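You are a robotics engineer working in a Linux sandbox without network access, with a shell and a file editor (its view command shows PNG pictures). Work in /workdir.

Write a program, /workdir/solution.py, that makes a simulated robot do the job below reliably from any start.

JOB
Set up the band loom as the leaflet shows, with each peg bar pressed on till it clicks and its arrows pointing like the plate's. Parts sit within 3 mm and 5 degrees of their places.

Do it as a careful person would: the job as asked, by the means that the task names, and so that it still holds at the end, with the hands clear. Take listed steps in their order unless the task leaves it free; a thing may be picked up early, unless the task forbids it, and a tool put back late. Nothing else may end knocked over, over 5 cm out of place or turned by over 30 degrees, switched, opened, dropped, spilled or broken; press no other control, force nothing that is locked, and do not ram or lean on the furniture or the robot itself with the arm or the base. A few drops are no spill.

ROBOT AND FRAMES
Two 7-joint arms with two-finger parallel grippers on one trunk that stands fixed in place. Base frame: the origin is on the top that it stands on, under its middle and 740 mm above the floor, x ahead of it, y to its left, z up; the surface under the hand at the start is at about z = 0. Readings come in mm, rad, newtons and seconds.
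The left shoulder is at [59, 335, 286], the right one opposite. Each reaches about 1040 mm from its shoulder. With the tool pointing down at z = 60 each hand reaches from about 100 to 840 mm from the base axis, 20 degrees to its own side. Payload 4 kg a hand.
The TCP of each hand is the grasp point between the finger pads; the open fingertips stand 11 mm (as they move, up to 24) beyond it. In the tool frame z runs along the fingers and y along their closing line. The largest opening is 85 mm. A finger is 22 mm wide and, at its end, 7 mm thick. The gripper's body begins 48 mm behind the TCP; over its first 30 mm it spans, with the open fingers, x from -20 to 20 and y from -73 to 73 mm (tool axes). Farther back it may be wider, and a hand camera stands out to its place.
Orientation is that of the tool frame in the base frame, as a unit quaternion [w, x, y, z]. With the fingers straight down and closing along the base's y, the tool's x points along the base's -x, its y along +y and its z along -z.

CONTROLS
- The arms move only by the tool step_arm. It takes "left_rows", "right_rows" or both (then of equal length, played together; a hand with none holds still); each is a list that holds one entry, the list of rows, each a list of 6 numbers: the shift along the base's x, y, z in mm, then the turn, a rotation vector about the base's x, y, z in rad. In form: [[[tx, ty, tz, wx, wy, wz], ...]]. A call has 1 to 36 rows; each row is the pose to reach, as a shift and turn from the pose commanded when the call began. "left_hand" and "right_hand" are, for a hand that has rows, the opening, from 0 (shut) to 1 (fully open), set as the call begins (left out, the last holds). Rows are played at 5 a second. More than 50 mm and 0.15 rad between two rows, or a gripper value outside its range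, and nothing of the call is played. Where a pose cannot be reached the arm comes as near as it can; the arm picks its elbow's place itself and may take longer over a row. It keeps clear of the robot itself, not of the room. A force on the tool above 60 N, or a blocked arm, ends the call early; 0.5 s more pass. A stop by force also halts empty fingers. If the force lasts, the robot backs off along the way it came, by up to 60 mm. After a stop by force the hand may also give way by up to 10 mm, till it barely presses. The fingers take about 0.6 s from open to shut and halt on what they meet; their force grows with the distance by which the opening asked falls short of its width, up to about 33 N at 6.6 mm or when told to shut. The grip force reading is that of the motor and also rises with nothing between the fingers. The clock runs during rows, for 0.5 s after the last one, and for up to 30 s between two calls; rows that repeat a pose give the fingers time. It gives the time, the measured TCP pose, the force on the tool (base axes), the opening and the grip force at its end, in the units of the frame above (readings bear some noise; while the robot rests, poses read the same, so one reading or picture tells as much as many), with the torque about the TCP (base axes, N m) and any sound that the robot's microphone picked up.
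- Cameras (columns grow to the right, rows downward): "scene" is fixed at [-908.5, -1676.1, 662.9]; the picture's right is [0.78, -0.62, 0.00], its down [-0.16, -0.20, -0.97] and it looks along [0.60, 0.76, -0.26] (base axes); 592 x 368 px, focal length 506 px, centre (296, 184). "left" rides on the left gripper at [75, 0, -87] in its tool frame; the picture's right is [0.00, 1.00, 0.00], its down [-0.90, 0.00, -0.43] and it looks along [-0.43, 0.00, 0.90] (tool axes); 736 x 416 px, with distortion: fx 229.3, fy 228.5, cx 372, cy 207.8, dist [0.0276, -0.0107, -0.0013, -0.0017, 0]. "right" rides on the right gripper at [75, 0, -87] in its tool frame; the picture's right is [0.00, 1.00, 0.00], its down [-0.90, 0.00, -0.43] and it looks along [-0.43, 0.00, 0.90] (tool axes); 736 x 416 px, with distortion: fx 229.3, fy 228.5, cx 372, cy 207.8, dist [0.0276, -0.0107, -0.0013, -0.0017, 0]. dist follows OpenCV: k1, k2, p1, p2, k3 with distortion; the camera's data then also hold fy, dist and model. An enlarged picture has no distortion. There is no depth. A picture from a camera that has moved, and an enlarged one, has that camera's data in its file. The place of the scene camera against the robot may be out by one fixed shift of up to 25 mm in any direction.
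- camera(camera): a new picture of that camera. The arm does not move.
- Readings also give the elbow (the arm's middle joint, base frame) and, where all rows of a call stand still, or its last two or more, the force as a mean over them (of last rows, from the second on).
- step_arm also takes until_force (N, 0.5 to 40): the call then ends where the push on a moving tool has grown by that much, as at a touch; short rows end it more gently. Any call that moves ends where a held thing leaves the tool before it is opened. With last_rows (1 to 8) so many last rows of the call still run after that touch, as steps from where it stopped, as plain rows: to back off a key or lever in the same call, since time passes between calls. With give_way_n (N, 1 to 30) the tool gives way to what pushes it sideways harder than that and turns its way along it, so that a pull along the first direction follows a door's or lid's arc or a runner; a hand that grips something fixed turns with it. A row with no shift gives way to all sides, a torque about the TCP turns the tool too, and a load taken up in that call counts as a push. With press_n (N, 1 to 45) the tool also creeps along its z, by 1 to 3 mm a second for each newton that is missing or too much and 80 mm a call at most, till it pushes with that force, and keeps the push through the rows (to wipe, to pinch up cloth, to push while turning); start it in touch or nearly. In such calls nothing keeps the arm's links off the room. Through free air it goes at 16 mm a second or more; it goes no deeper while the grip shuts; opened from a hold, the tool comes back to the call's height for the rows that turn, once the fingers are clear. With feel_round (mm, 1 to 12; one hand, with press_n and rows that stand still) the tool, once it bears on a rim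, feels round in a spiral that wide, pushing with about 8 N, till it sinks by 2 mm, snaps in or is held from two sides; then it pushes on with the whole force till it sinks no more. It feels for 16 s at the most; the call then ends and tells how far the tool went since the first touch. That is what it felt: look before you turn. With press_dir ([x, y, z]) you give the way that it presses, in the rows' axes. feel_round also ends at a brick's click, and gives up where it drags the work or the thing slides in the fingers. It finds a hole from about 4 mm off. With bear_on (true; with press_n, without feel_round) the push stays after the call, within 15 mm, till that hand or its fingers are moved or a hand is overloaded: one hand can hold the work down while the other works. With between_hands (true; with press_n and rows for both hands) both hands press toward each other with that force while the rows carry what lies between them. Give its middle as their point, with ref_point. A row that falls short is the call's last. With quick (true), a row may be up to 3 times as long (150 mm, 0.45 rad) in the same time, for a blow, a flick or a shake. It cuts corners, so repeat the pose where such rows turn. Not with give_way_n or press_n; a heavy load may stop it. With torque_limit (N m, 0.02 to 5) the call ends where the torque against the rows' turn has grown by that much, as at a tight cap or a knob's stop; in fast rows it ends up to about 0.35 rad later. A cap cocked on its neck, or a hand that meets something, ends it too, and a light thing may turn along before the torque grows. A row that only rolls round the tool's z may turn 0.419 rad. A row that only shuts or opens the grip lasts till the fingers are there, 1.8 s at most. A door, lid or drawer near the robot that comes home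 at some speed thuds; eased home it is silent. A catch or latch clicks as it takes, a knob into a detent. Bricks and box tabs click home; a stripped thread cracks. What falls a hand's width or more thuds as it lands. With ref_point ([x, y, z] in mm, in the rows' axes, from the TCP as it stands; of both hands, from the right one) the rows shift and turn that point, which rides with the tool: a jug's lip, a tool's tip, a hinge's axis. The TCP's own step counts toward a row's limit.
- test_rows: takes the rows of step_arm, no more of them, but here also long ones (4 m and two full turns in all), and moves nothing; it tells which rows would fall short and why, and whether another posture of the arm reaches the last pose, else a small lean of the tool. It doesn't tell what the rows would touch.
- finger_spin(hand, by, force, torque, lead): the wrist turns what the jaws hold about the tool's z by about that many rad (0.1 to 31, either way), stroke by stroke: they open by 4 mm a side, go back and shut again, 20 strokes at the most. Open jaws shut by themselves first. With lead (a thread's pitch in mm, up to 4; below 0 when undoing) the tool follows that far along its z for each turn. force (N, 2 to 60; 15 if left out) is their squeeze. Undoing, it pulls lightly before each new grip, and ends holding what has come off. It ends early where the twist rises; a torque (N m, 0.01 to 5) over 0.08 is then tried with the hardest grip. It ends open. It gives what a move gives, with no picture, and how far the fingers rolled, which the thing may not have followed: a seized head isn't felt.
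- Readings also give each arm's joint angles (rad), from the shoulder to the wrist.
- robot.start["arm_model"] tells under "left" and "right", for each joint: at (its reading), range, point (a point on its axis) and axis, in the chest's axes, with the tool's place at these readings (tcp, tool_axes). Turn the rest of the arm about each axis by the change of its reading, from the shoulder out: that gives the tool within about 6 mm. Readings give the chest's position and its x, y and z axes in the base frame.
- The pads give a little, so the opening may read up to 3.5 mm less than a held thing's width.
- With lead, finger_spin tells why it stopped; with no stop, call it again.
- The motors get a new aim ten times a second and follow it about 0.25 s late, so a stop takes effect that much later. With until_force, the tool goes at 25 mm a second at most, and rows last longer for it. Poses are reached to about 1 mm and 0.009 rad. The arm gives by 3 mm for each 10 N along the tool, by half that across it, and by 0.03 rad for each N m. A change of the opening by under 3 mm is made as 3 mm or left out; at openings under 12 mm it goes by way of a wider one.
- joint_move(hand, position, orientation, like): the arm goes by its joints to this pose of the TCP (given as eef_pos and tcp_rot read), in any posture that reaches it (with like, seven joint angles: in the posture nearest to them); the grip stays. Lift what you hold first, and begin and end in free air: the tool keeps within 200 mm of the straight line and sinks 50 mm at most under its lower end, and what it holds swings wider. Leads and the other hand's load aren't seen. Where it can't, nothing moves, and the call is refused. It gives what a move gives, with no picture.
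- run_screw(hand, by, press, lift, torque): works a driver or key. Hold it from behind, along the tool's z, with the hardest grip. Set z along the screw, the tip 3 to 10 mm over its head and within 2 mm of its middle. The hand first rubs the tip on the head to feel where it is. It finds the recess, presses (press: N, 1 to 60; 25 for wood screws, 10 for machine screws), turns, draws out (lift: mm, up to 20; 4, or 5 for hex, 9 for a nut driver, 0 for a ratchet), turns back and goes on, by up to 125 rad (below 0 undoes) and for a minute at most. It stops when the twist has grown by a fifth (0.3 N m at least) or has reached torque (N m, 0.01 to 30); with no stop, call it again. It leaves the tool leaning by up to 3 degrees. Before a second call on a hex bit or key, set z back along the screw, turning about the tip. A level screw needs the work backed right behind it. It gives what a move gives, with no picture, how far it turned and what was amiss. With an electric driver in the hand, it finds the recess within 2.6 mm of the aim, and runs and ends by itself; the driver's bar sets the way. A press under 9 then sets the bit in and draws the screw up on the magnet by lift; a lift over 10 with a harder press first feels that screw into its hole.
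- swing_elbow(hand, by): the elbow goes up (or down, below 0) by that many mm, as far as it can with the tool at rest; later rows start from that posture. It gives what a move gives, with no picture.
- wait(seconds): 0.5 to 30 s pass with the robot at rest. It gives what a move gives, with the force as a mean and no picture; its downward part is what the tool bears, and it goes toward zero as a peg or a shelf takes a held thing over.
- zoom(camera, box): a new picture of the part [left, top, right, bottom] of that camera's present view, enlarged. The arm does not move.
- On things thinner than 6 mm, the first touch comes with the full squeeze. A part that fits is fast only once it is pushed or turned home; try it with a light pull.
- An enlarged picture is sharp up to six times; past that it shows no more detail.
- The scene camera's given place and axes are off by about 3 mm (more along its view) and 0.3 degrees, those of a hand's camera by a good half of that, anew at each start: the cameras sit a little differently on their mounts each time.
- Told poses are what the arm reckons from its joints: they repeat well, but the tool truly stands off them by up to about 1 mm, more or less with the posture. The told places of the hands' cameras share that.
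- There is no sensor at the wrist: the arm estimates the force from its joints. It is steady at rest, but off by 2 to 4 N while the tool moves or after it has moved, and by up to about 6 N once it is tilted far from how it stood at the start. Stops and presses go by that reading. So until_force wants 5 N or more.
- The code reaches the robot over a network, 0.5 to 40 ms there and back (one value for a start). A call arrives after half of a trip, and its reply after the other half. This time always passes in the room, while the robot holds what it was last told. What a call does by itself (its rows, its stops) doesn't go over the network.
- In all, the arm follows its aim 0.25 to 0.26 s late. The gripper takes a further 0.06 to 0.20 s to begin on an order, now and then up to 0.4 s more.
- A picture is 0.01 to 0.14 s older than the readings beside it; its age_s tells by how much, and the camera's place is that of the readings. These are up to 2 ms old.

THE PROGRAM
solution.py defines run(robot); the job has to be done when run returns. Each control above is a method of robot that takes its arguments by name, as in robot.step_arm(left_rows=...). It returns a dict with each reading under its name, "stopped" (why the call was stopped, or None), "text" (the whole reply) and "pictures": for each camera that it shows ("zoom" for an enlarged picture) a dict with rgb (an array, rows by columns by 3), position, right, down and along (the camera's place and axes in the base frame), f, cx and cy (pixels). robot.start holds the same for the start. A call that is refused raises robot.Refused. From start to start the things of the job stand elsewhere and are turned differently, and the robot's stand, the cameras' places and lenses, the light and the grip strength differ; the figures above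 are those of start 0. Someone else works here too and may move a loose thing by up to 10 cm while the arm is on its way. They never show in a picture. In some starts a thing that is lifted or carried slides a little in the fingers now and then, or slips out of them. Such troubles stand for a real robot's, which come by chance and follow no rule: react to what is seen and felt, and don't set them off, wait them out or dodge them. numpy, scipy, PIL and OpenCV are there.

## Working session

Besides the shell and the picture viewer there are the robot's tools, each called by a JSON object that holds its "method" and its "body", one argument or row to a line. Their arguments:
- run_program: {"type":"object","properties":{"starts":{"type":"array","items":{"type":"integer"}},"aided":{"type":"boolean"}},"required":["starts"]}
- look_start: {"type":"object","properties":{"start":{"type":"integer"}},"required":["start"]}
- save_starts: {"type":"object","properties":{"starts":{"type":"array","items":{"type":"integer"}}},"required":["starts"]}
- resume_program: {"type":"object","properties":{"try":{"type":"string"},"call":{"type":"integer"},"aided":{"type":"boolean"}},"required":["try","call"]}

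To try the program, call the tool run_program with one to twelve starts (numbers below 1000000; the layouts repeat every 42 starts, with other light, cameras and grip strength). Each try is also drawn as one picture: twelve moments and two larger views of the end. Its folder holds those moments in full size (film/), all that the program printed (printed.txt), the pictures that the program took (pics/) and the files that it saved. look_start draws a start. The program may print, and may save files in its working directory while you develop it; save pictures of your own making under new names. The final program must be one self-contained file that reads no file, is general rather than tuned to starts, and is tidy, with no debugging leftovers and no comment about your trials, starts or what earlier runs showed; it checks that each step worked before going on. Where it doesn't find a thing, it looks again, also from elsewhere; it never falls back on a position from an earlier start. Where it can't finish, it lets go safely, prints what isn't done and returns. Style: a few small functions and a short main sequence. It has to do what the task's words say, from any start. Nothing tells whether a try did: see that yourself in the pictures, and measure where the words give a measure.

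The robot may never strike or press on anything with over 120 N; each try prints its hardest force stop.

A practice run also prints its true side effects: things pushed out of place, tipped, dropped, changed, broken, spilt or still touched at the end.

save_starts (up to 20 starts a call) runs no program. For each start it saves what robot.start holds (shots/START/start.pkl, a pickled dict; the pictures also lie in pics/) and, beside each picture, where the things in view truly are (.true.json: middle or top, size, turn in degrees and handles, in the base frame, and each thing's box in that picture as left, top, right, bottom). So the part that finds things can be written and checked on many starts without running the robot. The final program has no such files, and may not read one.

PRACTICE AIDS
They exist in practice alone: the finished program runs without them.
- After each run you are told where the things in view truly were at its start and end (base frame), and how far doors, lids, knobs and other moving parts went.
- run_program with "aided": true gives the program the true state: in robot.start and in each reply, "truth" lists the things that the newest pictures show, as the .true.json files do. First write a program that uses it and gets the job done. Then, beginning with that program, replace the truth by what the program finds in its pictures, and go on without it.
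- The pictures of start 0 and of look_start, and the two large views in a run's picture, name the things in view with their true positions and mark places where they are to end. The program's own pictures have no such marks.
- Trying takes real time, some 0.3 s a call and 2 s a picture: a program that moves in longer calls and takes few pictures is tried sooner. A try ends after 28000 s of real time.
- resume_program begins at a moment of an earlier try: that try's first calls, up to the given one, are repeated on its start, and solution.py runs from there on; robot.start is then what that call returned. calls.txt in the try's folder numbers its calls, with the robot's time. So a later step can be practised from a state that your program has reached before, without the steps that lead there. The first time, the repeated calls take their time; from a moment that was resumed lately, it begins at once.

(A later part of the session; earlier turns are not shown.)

{"method": "run_program", "body": {
  "starts": [18,19,22,23,24,25,26,27],
  "aided": true
}}

```text
start 18: the program ran to its end; ended at 923 s after 624 calls; force stops 0; side effects: none; picture: runs/023_start18/film.png
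truly, at the start (base frame, mm): loom plate middle [383.0, 54.0, 11.0], turned -92.0 degrees; band cup middle [305.0, 248.0, 13.0], turned 93.0 degrees; band cup middle [237.0, 23.0, 13.0], turned -86.0 degrees; band hook middle [78.0, -125.0, 7.0], turned 175.0 degrees; short peg bar middle [349.0, -182.0, 8.0], turned 0.0 degrees; long peg bar middle [87.0, 67.0, 8.0], turned 48.0 degrees; medium peg bar middle [277.0, -314.0, 8.0], turned 83.0 degrees; medium peg bar middle [217.0, -194.0, 8.0], turned 177.0 degrees; medium peg bar middle [230.0, 145.0, 8.0], turned -129.0 degrees; long peg bar middle [351.0, -285.0, 8.0], turned 73.0 degrees; short peg bar middle [513.0, -329.0, 8.0], turned 130.0 degrees; long peg bar middle [140.0, 160.0, 8.0], turned 159.0 degrees; medium peg bar middle [442.0, 289.0, 8.0], turned 98.0 degrees; medium peg bar middle [255.0, 470.0, 8.0], turned 24.0 degrees; medium peg bar middle [451.0, 472.0, 8.0], turned -117.0 degrees; short peg bar middle [202.0, 364.0, 8.0], turned -161.0 degrees
truly, at the end (base frame, mm): loom plate middle [377.0, 51.0, 11.0], turned -92.0 degrees; band cup middle [395.0, 193.0, 13.0], turned 88.0 degrees; band cup middle [384.0, -91.0, 13.0], turned -93.0 degrees; band hook middle [297.0, 79.0, 19.0], turned -92.0 degrees; short peg bar middle [456.0, 108.0, 22.0], turned -93.0 degrees; long peg bar middle [326.0, 53.0, 22.0], turned -92.0 degrees; short peg bar middle [323.0, -7.0, 22.0], turned -92.0 degrees; medium peg bar middle [360.0, 112.0, 22.0], turned -93.0 degrees; medium peg bar middle [419.0, -10.0, 22.0], turned -92.0 degrees; medium peg bar middle [424.0, 110.0, 22.0], turned -93.0 degrees; long peg bar middle [387.0, -9.0, 22.0], turned -92.0 degrees; short peg bar middle [390.0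, 51.0, 22.0], turned -92.0 degrees; long peg bar middle [453.0, 49.0, 22.0], turned -92.0 degrees; medium peg bar middle [422.0, 50.0, 22.0], turned -92.0 degrees; medium peg bar middle [355.0, -8.0, 22.0], turned -92.0 degrees; medium peg bar middle [358.0, 52.0, 22.0], turned -92.0 degrees
Setback: the grip missed
Setback: the part is not where it was
The loom is set up.

start 19: the program ran to its end; ended at 1053 s after 703 calls; force stops 0; side effects: none; picture: runs/023_start19/film.png
truly, at the start (base frame, mm): loom plate middle [352.0, 127.0, 11.0], turned -85.0 degrees; band cup middle [360.0, 424.0, 13.0], turned 59.0 degrees; band cup middle [232.0, -153.0, 13.0], turned -170.0 degrees; band hook middle [203.0, 190.0, 7.0], turned -90.0 degrees; short peg bar middle [432.0, -75.0, 8.0], turned 94.0 degrees; long peg bar middle [131.0, 89.0, 8.0], turned -123.0 degrees; short peg bar middle [520.0, -269.0, 8.0], turned 4.0 degrees; medium peg bar middle [356.0, -100.0, 8.0], turned -144.0 degrees; medium peg bar middle [318.0, -231.0, 8.0], turned 162.0 degrees; medium peg bar middle [172.0, 348.0, 8.0], turned -7.0 degrees; long peg bar middle [98.0, -28.0, 8.0], turned -39.0 degrees; short peg bar middle [251.0, -43.0, 8.0], turned 165.0 degrees; long peg bar middle [455.0, 414.0, 8.0], turned -137.0 degrees; medium peg bar middle [310.0, 600.0, 8.0], turned -115.0 degrees; medium peg bar middle [201.0, 463.0, 8.0], turned -83.0 degrees; short peg bar middle [314.0, 334.0, 8.0], turned 137.0 degrees
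truly, at the end (base frame, mm): loom plate middle [355.0, 135.0, 11.0], turned -86.0 degrees; band cup middle [358.0, 278.0, 13.0], turned 94.0 degrees; band cup middle [376.0, -6.0, 13.0], turned -87.0 degrees; band hook middle [273.0, 155.0, 19.0], turned -86.0 degrees; short peg bar middle [368.0, 136.0, 22.0], turned -87.0 degrees; long peg bar middle [364.0, 196.0, 22.0], turned -87.0 degrees; short peg bar middle [307.0, 72.0, 22.0], turned -86.0 degrees; medium peg bar middle [396.0, 198.0, 22.0], turned -87.0 degrees; medium peg bar middle [399.0, 138.0, 22.0], turned -87.0 degrees; medium peg bar middle [403.0, 78.0, 22.0], turned -87.0 degrees; long peg bar middle [431.0, 140.0, 22.0], turned -87.0 degrees; short peg bar middle [428.0, 200.0, 22.0], turned -87.0 degrees; long peg bar middle [371.0, 76.0, 22.0], turned -87.0 degrees; medium peg bar middle [339.0, 74.0, 22.0], turned -87.0 degrees; medium peg bar middle [336.0, 134.0, 22.0], turned -87.0 degrees; medium peg bar middle [332.0, 194.0, 22.0], turned -86.0 degrees
Setback: the part does not go in
Setback: the part is not where it was
The loom is set up.

start 22: the program ran to its end; ended at 819 s after 579 calls; force stops 0; side effects: none; picture: runs/023_start22/film.png
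truly, at the start (base frame, mm): loom plate middle [373.0, -46.0, 11.0], turned -88.0 degrees; band cup middle [469.0, 139.0, 13.0], turned -49.0 degrees; band cup middle [549.0, -343.0, 13.0], turned -173.0 degrees; band hook middle [242.0, -80.0, 7.0], turned -93.0 degrees; short peg bar middle [248.0, -449.0, 8.0], turned 134.0 degrees; long peg bar middle [260.0, -253.0, 8.0], turned -122.0 degrees; short peg bar middle [430.0, -228.0, 8.0], turned -13.0 degrees; medium peg bar middle [141.0, -89.0, 8.0], turned -175.0 degrees; medium peg bar middle [418.0, -420.0, 8.0], turned -124.0 degrees; medium peg bar middle [351.0, 193.0, 8.0], turned -93.0 degrees; long peg bar middle [90.0, -223.0, 8.0], turned 42.0 degrees; short peg bar middle [170.0, -331.0, 8.0], turned -32.0 degrees; long peg bar middle [211.0, 116.0, 8.0], turned -94.0 degrees; medium peg bar middle [253.0, 269.0, 8.0], turned 166.0 degrees; medium peg bar middle [413.0, 237.0, 8.0], turned 152.0 degrees; medium peg bar middle [159.0, 281.0, 8.0], turned -71.0 degrees
truly, at the end (base frame, mm): loom plate middle [367.0, -47.0, 11.0], turned -88.0 degrees; band cup middle [375.0, 96.0, 13.0], turned 92.0 degrees; band cup middle [384.0, -189.0, 13.0], turned -88.0 degrees; band hook middle [286.0, -25.0, 19.0], turned -88.0 degrees; short peg bar middle [314.0, 11.0, 22.0], turned -88.0 degrees; long peg bar middle [378.0, 13.0, 22.0], turned -88.0 degrees; short peg bar middle [446.0, -104.0, 22.0], turned -88.0 degrees; medium peg bar middle [410.0, 14.0, 22.0], turned -88.0 degrees; medium peg bar middle [348.0, -48.0, 22.0], turned -88.0 degrees; medium peg bar middle [412.0, -46.0, 22.0], turned -88.0 degrees; long peg bar middle [316.0, -49.0, 22.0], turned -88.0 degrees; short peg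 bar middle [318.0, -109.0, 22.0], turned -88.0 degrees; long peg bar middle [444.0, -44.0, 22.0], turned -88.0 degrees; medium peg bar middle [346.0, 12.0, 22.0], turned -88.0 degrees; medium peg bar middle [414.0, -106.0, 22.0], turned -88.0 degrees; medium peg bar middle [350.0, -108.0, 22.0], turned -88.0 degrees
The loom is set up.

start 23: the program ran to its end; ended at 948 s after 643 calls; force stops 0; side effects: none; picture: runs/023_start23/film.png
truly, at the start (base frame, mm): loom plate middle [309.0, 135.0, 11.0], turned -89.0 degrees; band cup middle [538.0, 406.0, 13.0], turned -13.0 degrees; band cup middle [472.0, -209.0, 13.0], turned -97.0 degrees; band hook middle [181.0, 383.0, 7.0], turned 1.0 degrees; short peg bar middle [312.0, -129.0, 8.0], turned -96.0 degrees; long peg bar middle [37.0, -169.0, 8.0], turned 166.0 degrees; short peg bar middle [419.0, -30.0, 8.0], turned -68.0 degrees; medium peg bar middle [121.0, -66.0, 8.0], turned -111.0 degrees; medium peg bar middle [453.0, 79.0, 8.0], turned -87.0 degrees; medium peg bar middle [469.0, 498.0, 8.0], turned -100.0 degrees; long peg bar middle [270.0, -247.0, 8.0], turned 157.0 degrees; short peg bar middle [191.0, -118.0, 8.0], turned -29.0 degrees; long peg bar middle [267.0, 539.0, 8.0], turned -109.0 degrees; medium peg bar middle [379.0, 507.0, 8.0], turned 133.0 degrees; medium peg bar middle [137.0, 148.0, 8.0], turned 85.0 degrees; medium peg bar middle [350.0, 407.0, 8.0], turned 175.0 degrees
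truly, at the end (base frame, mm): loom plate middle [307.0, 134.0, 11.0], turned -89.0 degrees; band cup middle [318.0, 277.0, 13.0], turned 90.0 degrees; band cup middle [321.0, -7.0, 13.0], turned -90.0 degrees; band hook middle [226.0, 161.0, 19.0], turned -89.0 degrees; short peg bar middle [384.0, 75.0, 22.0], turned -90.0 degrees; long peg bar middle [320.0, 74.0, 22.0], turned -90.0 degrees; short peg bar middle [383.0, 195.0, 22.0], turned -89.0 degrees; medium peg bar middle [288.0, 74.0, 22.0], turned -89.0 degrees; medium peg bar middle [351.0, 194.0, 22.0], turned -89.0 degrees; medium peg bar middle [288.0, 134.0, 22.0], turned -90.0 degrees; long peg bar middle [384.0, 135.0, 22.0], turned -90.0 degrees; short peg bar middle [320.0, 134.0, 22.0], turned -90.0 degrees; long peg bar middle [319.0, 194.0, 22.0], turned -90.0 degrees; medium peg bar middle [287.0, 194.0, 22.0], turned -89.0 degrees; medium peg bar middle [352.0, 134.0, 22.0], turned -89.0 degrees; medium peg bar middle [352.0, 74.0, 22.0], turned -89.0 degrees
Setback: the part is not where it was
Setback: the part is not where it was
Setback: the part is not where it was
The loom is set up.

start 24: the program ran to its end; ended at 899 s after 605 calls; force stops 0; side effects: none; picture: runs/023_start24/film.png
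truly, at the start (base frame, mm): loom plate middle [369.0, -42.0, 11.0], turned -94.0 degrees; band cup middle [565.0, 209.0, 13.0], turned -82.0 degrees; band cup middle [454.0, -331.0, 13.0], turned -5.0 degrees; band hook middle [220.0, -197.0, 7.0], turned 86.0 degrees; short peg bar middle [490.0, -244.0, 8.0], turned -99.0 degrees; long peg bar middle [504.0, -162.0, 8.0], turned 85.0 degrees; short peg bar middle [339.0, -448.0, 8.0], turned -78.0 degrees; medium peg bar middle [228.0, -366.0, 8.0], turned -124.0 degrees; medium peg bar middle [340.0, -222.0, 8.0], turned -133.0 degrees; medium peg bar middle [164.0, 26.0, 8.0], turned -12.0 degrees; long peg bar middle [113.0, -147.0, 8.0], turned 142.0 degrees; short peg bar middle [368.0, -341.0, 8.0], turned -70.0 degrees; long peg bar middle [309.0, 212.0, 8.0], turned 69.0 degrees; medium peg bar middle [193.0, -42.0, 8.0], turned -43.0 degrees; medium peg bar middle [487.0, 171.0, 8.0], turned 16.0 degrees; short peg bar middle [226.0, 146.0, 8.0], turned 166.0 degrees
truly, at the end (base frame, mm): loom plate middle [364.0, -44.0, 11.0], turned -94.0 degrees; band cup middle [387.0, 97.0, 13.0], turned 86.0 degrees; band cup middle [368.0, -187.0, 13.0], turned -93.0 degrees; band hook middle [286.0, -13.0, 19.0], turned -94.0 degrees; short peg bar middle [437.0, -109.0, 22.0], turned -94.0 degrees; long peg bar middle [314.0, -41.0, 22.0], turned -94.0 degrees; short peg bar middle [318.0, 19.0, 22.0], turned -94.0 degrees; medium peg bar middle [346.0, -43.0, 22.0], turned -94.0 degrees; medium peg bar middle [409.0, -47.0, 22.0], turned -94.0 degrees; medium peg bar middle [350.0, 17.0, 22.0], turned -94.0 degrees; long peg bar middle [382.0, 15.0, 22.0], turned -94.0 degrees; short peg bar middle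 [377.0, -45.0, 22.0], turned -94.0 degrees; long peg bar middle [441.0, -49.0, 22.0], turned -94.0 degrees; medium peg bar middle [341.0, -103.0, 22.0], turned -94.0 degrees; medium peg bar middle [413.0, 13.0, 22.0], turned -94.0 degrees; medium peg bar middle [405.0, -107.0, 22.0], turned -94.0 degrees
Setback: the grip missed
The loom is set up.

start 25: the program ran to its end; ended at 1070 s after 704 calls; force stops 0; side effects: none; picture: runs/023_start25/film.png
truly, at the start (base frame, mm): loom plate middle [379.0, 18.0, 11.0], turned 73.0 degrees; band cup middle [465.0, 222.0, 13.0], turned -148.0 degrees; band cup middle [430.0, -223.0, 13.0], turned 149.0 degrees; band hook middle [124.0, 53.0, 7.0], turned -70.0 degrees; short peg bar middle [508.0, -197.0, 8.0], turned -18.0 degrees; short peg bar middle [287.0, -349.0, 8.0], turned -129.0 degrees; medium peg bar middle [358.0, -333.0, 8.0], turned -26.0 degrees; medium peg bar middle [538.0, -286.0, 8.0], turned -140.0 degrees; medium peg bar middle [593.0, 377.0, 8.0], turned 51.0 degrees; long peg bar middle [286.0, -214.0, 8.0], turned 66.0 degrees; short peg bar middle [182.0, -292.0, 8.0], turned -68.0 degrees; long peg bar middle [373.0, 508.0, 8.0], turned 26.0 degrees; medium peg bar middle [173.0, 197.0, 8.0], turned -71.0 degrees; medium peg bar middle [393.0, 330.0, 8.0], turned -5.0 degrees; medium peg bar middle [266.0, 330.0, 8.0], turned -137.0 degrees; short peg bar middle [328.0, 210.0, 8.0], turned -179.0 degrees
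truly, at the end (base frame, mm): loom plate middle [373.0, 18.0, 11.0], turned 74.0 degrees; band cup middle [320.0, -115.0, 13.0], turned -107.0 degrees; band hook middle [444.0, -28.0, 19.0], turned 74.0 degrees; short peg bar middle [316.0, 97.0, 22.0], turned 74.0 degrees; long peg bar middle [378.0, 79.0, 22.0], turned 73.0 degrees; short peg bar middle [361.0, 22.0, 22.0], turned 73.0 degrees; medium peg bar middle [374.0, -45.0, 22.0], turned 74.0 degrees; medium peg bar middle [347.0, 88.0, 22.0], turned 73.0 degrees; medium peg bar middle [408.0, 70.0, 22.0], turned 74.0 degrees; long peg bar middle [299.0, 40.0, 22.0], turned 73.0 degrees; short peg bar middle [439.0, 61.0, 22.0], turned 74.0 degrees; long peg bar middle [344.0, -36.0, 22.0], turned 74.0 degrees; medium peg bar middle [313.0, -27.0, 22.0], turned 74.0 degrees; medium peg bar middle [330.0, 31.0, 22.0], turned 74.0 degrees; medium peg bar middle [391.0, 13.0, 22.0], turned 73.0 degrees; short peg bar middle [282.0, -18.0, 22.0], turned 73.0 degrees
Setback: stopped in row 3 (right hand): the held thing left the tool
Setback: the part is not where it was
Setback: the part has slid in the fingers
Setback: the part has slid in the fingers
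Setback: stopped in row 4 (right hand): the held thing left the tool
The loom is set up.

start 26: the program ran to its end; ended at 898 s after 602 calls; force stops 0; side effects: none; picture: runs/023_start26/film.png
truly, at the start (base frame, mm): loom plate middle [386.0, 33.0, 11.0], turned -86.0 degrees; band cup middle [568.0, 356.0, 13.0], turned -168.0 degrees; band cup middle [273.0, -335.0, 13.0], turned 138.0 degrees; band hook middle [243.0, 51.0, 7.0], turned 91.0 degrees; short peg bar middle [438.0, -150.0, 8.0], turned 5.0 degrees; long peg bar middle [360.0, -244.0, 8.0], turned -9.0 degrees; short peg bar middle [207.0, -132.0, 8.0], turned 66.0 degrees; medium peg bar middle [115.0, 14.0, 8.0], turned 18.0 degrees; medium peg bar middle [242.0, -213.0, 8.0], turned 65.0 degrees; medium peg bar middle [297.0, 485.0, 8.0], turned -12.0 degrees; long peg bar middle [415.0, -337.0, 8.0], turned 2.0 degrees; short peg bar middle [449.0, -212.0, 8.0], turned -1.0 degrees; long peg bar middle [162.0, 173.0, 8.0], turned 162.0 degrees; medium peg bar middle [348.0, 348.0, 8.0], turned 76.0 degrees; medium peg bar middle [478.0, 415.0, 8.0], turned -159.0 degrees; medium peg bar middle [165.0, 90.0, 8.0], turned 68.0 degrees
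truly, at the end (base frame, mm): loom plate middle [379.0, 35.0, 11.0], turned -86.0 degrees; band cup middle [381.0, 177.0, 13.0], turned 94.0 degrees; band cup middle [403.0, -106.0, 13.0], turned -86.0 degrees; band hook middle [297.0, 54.0, 19.0], turned -86.0 degrees; short peg bar middle [392.0, 36.0, 22.0], turned -86.0 degrees; long peg bar middle [387.0, 95.0, 22.0], turned -86.0 degrees; short peg bar middle [460.0, -19.0, 22.0], turned -86.0 degrees; medium peg bar middle [365.0, -27.0, 22.0], turned -86.0 degrees; medium peg bar middle [424.0, 38.0, 22.0], turned -86.0 degrees; medium peg bar middle [360.0, 33.0, 22.0], turned -86.0 degrees; long peg bar middle [396.0, -24.0, 22.0], turned -86.0 degrees; short peg bar middle [323.0, 91.0, 22.0], turned -86.0 degrees; long peg bar middle [456.0, 40.0, 22.0], turned -85.0 degrees; medium peg bar middle [428.0, -22.0, 22.0], turned -85.0 degrees; medium peg bar middle [355.0, 93.0, 22.0], turned -85.0 degrees; medium peg bar middle [419.0, 98.0, 22.0], turned -86.0 degrees
Setback: the part is not where it was
Setback: stopped in row 21 (right hand): the held thing left the tool
The loom is set up.

start 27: the program ran to its end; ended at 901 s after 611 calls; force stops 0; side effects: none; picture: runs/023_start27/film.png
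truly, at the start (base frame, mm): loom plate middle [397.0, 119.0, 11.0], turned -85.0 degrees; band cup middle [503.0, 599.0, 13.0], turned 76.0 degrees; band cup middle [123.0, -178.0, 13.0], turned -4.0 degrees; band hook middle [201.0, 111.0, 7.0], turned 151.0 degrees; short peg bar middle [275.0, -69.0, 8.0], turned 66.0 degrees; long peg bar middle [472.0, -79.0, 8.0], turned 1.0 degrees; short peg bar middle [283.0, -261.0, 8.0], turned 42.0 degrees; medium peg bar middle [420.0, -193.0, 8.0], turned -48.0 degrees; medium peg bar middle [92.0, -3.0, 8.0], turned -80.0 degrees; medium peg bar middle [197.0, 549.0, 8.0], turned -87.0 degrees; long peg bar middle [150.0, 208.0, 8.0], turned 68.0 degrees; short peg bar middle [334.0, -115.0, 8.0], turned -78.0 degrees; long peg bar middle [454.0, 385.0, 8.0], turned 95.0 degrees; medium peg bar middle [380.0, 432.0, 8.0], turned -19.0 degrees; medium peg bar middle [278.0, 324.0, 8.0], turned 18.0 degrees; medium peg bar middle [378.0, 314.0, 8.0], turned -176.0 degrees
truly, at the end (base frame, mm): loom plate middle [390.0, 116.0, 11.0], turned -85.0 degrees; band cup middle [390.0, 258.0, 13.0], turned 95.0 degrees; band cup middle [416.0, -24.0, 13.0], turned -85.0 degrees; band hook middle [308.0, 135.0, 19.0], turned -85.0 degrees; short peg bar middle [462.0, 183.0, 22.0], turned -85.0 degrees; long peg bar middle [467.0, 123.0, 22.0], turned -85.0 degrees; short peg bar middle [345.0, 52.0, 22.0], turned -85.0 degrees; medium peg bar middle [366.0, 174.0, 22.0], turned -85.0 degrees; medium peg bar middle [372.0, 115.0, 22.0], turned -85.0 degrees; medium peg bar middle [377.0, 55.0, 22.0], turned -85.0 degrees; long peg bar middle [398.0, 177.0, 22.0], turned -85.0 degrees; short peg bar middle [473.0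, 64.0, 22.0], turned -84.0 degrees; long peg bar middle [409.0, 58.0, 22.0], turned -85.0 degrees; medium peg bar middle [441.0, 61.0, 22.0], turned -85.0 degrees; medium peg bar middle [435.0, 120.0, 22.0], turned -85.0 degrees; medium peg bar middle [430.0, 180.0, 22.0], turned -85.0 degrees
Setback: the part is not where it was
The loom is set up.
```

```bash
cd /workdir; ls; ls runs | tail -12; python3 t_end.py 023; cat build.sh; wc -l src/*.py
```

```text
__pycache__
base.py
build.sh
dev.py
ed.py
kin.py
lg
lib.py
mont.py
ortho.py
pics
rp.py
runs
shots
sim.out
sim.py
solution.py
src
src_017
start0
t.py
t2.py
t_acc.py
t_ch.py
t_col.py
t_cup.py
t_end.py
t_h.py
t_nose.py
t_pl.py
t_plan.py
t_rim.py
t_sc.py
t_slip.py
t_slip2.py
truth.py
v
x_drop.py
x_exp.py
x_few.py
x_log.py
x_survey.py
021_start39
022_start18
022_start19
022_start22
023_start18
023_start19
023_start22
023_start23
023_start24
023_start25
023_start26
023_start27
023_start18 ('BAD', [(2, 'green', np.float64(nan))]) F.D...........S.SS.S.DDD {'grip missed ': 1, 'part is not where it w': 1} askew 0 feel 2 jm 12   cpu48
023_start19 ('BAD', [(12, 'green', np.float64(nan)), (13, 'pink', np.float64(nan))]) S...D.D.S....S.S.S.S..S.DDD {'part does not go in ': 1, 'part is not where it w': 1} askew 1 feel 1 jm 16   cpu62
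023_start22 ('BAD', [(0, 'green', np.float64(nan)), (7, 'green', np.float64(nan)), (8, 'pink', np.float64(nan))]) ...........DS..S.S.DDD  askew 0 feel 0 jm 6   cpu41
023_start23 ('BAD', [(12, 'green', np.float64(nan)), (13, 'pink', np.float64(nan)), (14, 'green', np.float64(nan))]) .D.D.........S.S.S.S.SSSSDDD {'part is not where it w': 3} askew 0 feel 1 jm 12   cpu48
023_start24 ('BAD', [(8, 'pink', np.float64(nan)), (14, 'green', np.float64(nan))]) .....D....S.S.S..S..DDD {'grip missed ': 1} askew 0 feel 1 jm 4   cpu51
023_start25 ('BAD', [(12, 'green', np.float64(nan)), (13, 'pink', np.float64(nan))]) ...DD.D....S.DF.S.DS.S.S.S.DDD {'held thing left the to': 2, 'part is not where it w': 1, 'part has slid in the f': 2} askew 0 feel 0 jm 7   cpu56
023_start26 ('BAD', [(0, 'green', np.float64(nan)), (13, 'pink', np.float64(nan)), (14, 'green', np.float64(nan))]) F...........S..S.S.DDSD {'part is not where it w': 1, 'held thing left the to': 1} askew 0 feel 1 jm 2   cpu46
023_start27 ('BAD', [(13, 'pink', np.float64(nan))]) ..........SS.S..S.S.DDD {'part is not where it w': 1} askew 0 feel 3 jm 5   cpu51
#!/bin/bash
cd /workdir
cat src/*.py "$@" > solution.py && python3 -m py_compile solution.py && wc -l solution.py
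   87 src/00_head.py
  113 src/10_kit.py
  317 src/15_vision.py
  145 src/20_kin.py
   98 src/25_room.py
  142 src/30_arm.py
   99 src/40_table.py
  320 src/50_plan.py
  376 src/60_act.py
   55 src/70_main.py
 1752 total
```

```bash
cd /workdir; ./build.sh x_log.py; cat x_log.py; cat t_end.py
```

```text
1836 solution.py


# ======== dev only
import pickle,time,traceback,os
np.set_printoptions(precision=2,suppress=True,linewidth=200)
LOG=open('log.txt','w');DATA={'shots':[],'tables':[]};NPIC=[0];NCALL=[0];TRUTH=[None]
def log(*a):print(*a,file=LOG,flush=True)
def six(T):return np.r_[T[:3,3],Rotation.from_matrix(T[:3,:3]).as_euler('ZYX',degrees=True)]
class Spy:
    def __init__(s,r):s._r=r;s.start=r.start;s.Refused=r.Refused
    def __getattr__(s,n):
        def f(**k):
            NCALL[0]+=1
            r=getattr(s._r,n)(**k);TRUTH[0]=r.get('truth',TRUTH[0])
            side=k.get('hand') or k.get('camera') or ('left' if 'left_rows' in k else 'right')
            if n in('camera','zoom'):NPIC[0]=r;return r
            o={a:b for a,b in k.items() if 'rows' not in a and a not in('position','orientation','like','hand')}
            rows=k.get(side+'_rows',[[]])[0]
            extra={a:b for a,b in r.items() if not a.startswith(('left','right','chest','stopped')) and a not in('t','stopped','text','pictures','truth')}
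            log(f"  #{NCALL[0]} t{r['t']:.1f} {n[:5]} {side[0]} n{len(rows)}",{a:round(b,2) if isinstance(b,float) else b for a,b in o.items()} or'',np.array(r[side+'_eef_pos']),'F',np.array(r[side+'_wrist_force']),'w',r[side+'_grip_width'],r[side+'_grasp_force'],(r['stopped'] or'').replace('the force on the tool changed by as much as was asked','TOUCH')[:200].split('; the commanded')[0],extra or'')
            return r
        return f
def _wrap(name,show=lambda a,r:''):
    g=globals()[name]
    def f(*a,**k):
        t=time.process_time();r=g(*a,**k);log(name,show(a,r),'cpu%.1f'%(time.process_time()-t));return r
    globals()[name]=f
_look=Arm.look
def look(s,at=None,*a,**k):
    sh=_look(s,at,*a,**k);sh.n=NCALL[0]
    p=NPIC[0]['pictures'][s.side if at is None else 'zoom'];d=change(s.aim,s.tool);log('   pic',sh.n,'err',d[:3],np.degrees(d[3:]))
    DATA['shots'].append(dict(n=sh.n,side=s.side,tool=s.tool,opening=s.opening,camera=sh.camera,wood=s.wood,truth=NPIC[0].get('truth'),fits=[],pic={k:v for k,v in p.items() if k!='rgb'},png=cv2.imencode('.png',np.ascontiguousarray(p['rgb']))[1]))
    sh.rec=DATA['shots'][-1];return sh
Arm.look=look
_fit=Shot.fit
def fit(s,shape,colour,T,freedom=ON_TABLE,*a,**k):
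    r=_fit(s,shape,colour,T,freedom,*a,**k)
    if freedom is not ON_TABLE and hasattr(s,'rec'):
        s.rec['fits'].append((colour,T,r[0],r[1]));log('   fit',s.n,colour,'d',six(inv(T)@r[0]),'agr%.2f'%r[1])
    return r
Shot.fit=fit
_note=Table.note
def note(s,shot):
    old={p:p.pose for p in s.loose};r=_note(s,shot)
    shot.rec['fits']+=[(p.colour,p.pose,p.pose,p.score) for p in r]
    log('   note',shot.n,[(p.colour,p.centre[:2].round().tolist(),round(float(p.score),2),np.round(gap(old[p],p.pose),1).tolist() if p in old else'new') for p in r],[('GONE',p.colour) for p in old if p not in s.loose] or'');return r
Table.note=note
_play=Arm.play
def play(s,poses,*a,**k):
    r=_play(s,poses,*a,**k);d=change(poses[-1],s.tool)
    log('        err',d[:3],np.degrees(d[3:]),'q',s.joints.round(1));return r
Arm.play=play
def snap(arms,table):
    DATA['tables'].append((NCALL[0],pickle.dumps(dict(walls=table.walls,leaflets=table.leaflets,clutter=table.clutter,plate=table.plate,left_wall=table.left_wall,loose=[(p.colour,p.pose,p.score,p.grain,p.askew) for p in table.loose],filled=[SLOTS.index(s) for s in table.filled],joints=[a.joints for a in arms]))))
_make_move=make_move
def make_move(arms,table,move):
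    part=move.part
    kind='SEAT' if move.slot else 'FLIP' if move.rest[2,2]>.9 and not is_upright(part) and not part.askew else 'SHIFT'
    log('==',kind,part.colour,move.arm.side,six(part.pose).round(),'->',six(move.rest).round(),'tool',six(part.pose@move.grip.tool).round(),'cost%.1f'%move.cost,'filled',len(table.filled),'cpu%.0f'%time.process_time())
    snap(arms,table)
    return _make_move(arms,table,move)
_wrap('slide_plate',lambda a,r:('!!',r,six(a[1].plate)-six(a[1].plate_at_first)))
_wrap('sits_in_hand',lambda a,r:r)
_wrap('sits_in_slot',lambda a,r:r)
_wrap('inspect',lambda a,r:len(a[1].filled))
_wrap('identify_askew',lambda a,r:('!!',r.colour,six(r.pose),round(r.score,2)))
_wrap('next_move',lambda a,r:r is not None)
_advance=advance
def advance(*a):
    try:return _advance(*a)
    except Setback as e:log('!! SETBACK',str(e)[:100],[f.name for f in traceback.extract_tb(e.__traceback__)][2:]);raise
_search=search
def search(arms,table,near):
    m=table.missing()
    if m:log('!! SEARCH',dict(m),near.round())
    _search(arms,table,near)
    if m:log('!! SEARCH end',dict(table.missing()))
_wrap('survey',lambda a,r:(six(a[1].plate),dict(a[1].missing()),len(a[1].clutter),a[1].left_wall,snap(*a)))
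_run=run
def run(robot):
    try:_run(Spy(robot))
    except BaseException as e:
        log(traceback.format_exc());print('EXC',repr(e))
    finally:log('cpu%.0f'%time.process_time());pickle.dump(DATA,open('data.pkl','wb'))
from rp import *
import sys,re
MID={'orange':(27,0.5,7),'blue':(5,0,13),'yellow':(5,0,13)}
for d in sorted(sum([glob.glob('runs/%s*'%a) for a in sys.argv[1:]],[])):
    R=Run(d[5:]+'/../'+d[5:]) if 0 else Run.__new__(Run);R.D=pickle.load(open(d+'/data.pkl','rb'));L=open(d+'/log.txt').read()
    got={};P=None
    for r in R.D['shots']:
        for t in r['truth'] or ():
            if t['name']=='loom plate':P=pose(*t['centre'][:2],yaw=t['yaw'])
        if P is None:continue
        for k,s in enumerate(SLOTS):
            T=P@s.place;m=apply(T,np.array([MID.get(s.colour,(0,0,13))],float))[0]
            for t in r['truth']:
                if t['name']==TN[s.colour] and norm(np.array(t['centre'])-m)<9:
                    dy=(t['yaw']-heading(T)+(180 if s.colour in('blue','yellow') else 0)+180)%360-180
                    got[k]=(norm((np.array(t['centre'])-m)[:2]),t['centre'][2]-m[2],abs(dy),t.get('tilt',0))
    bad=[(k,SLOTS[k].colour,np.round(got.get(k,np.nan),1)) for k in range(18) if k not in got or got[k][0]>2.9 or abs(got[k][1])>1.6 or got[k][2]>3 or got[k][3]>3]
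    mv=re.findall(r'\n== (\w)(\w)',L);o=''.join('D' if b=='E' else a for a,b in mv).replace('FD','.')
    sb=Counter(re.sub(r'stopped in row \d+ \(\w+ hand\): ','',a)[4:26] for a in re.findall(r'!! SETBACK ([^\[]*)',L))
    print(d[5:],'OK' if not bad else ('BAD',bad[:3]) if P is not None else '-',o,dict(sb) or '','askew',L.count('\nidentify_askew'),'feel',L.count('feel_round'),'jm',L.count(' joint '),'slide'*L.count('\nslide_plate'),'EXC'*('Traceback' in L),L.split()[-1])
```

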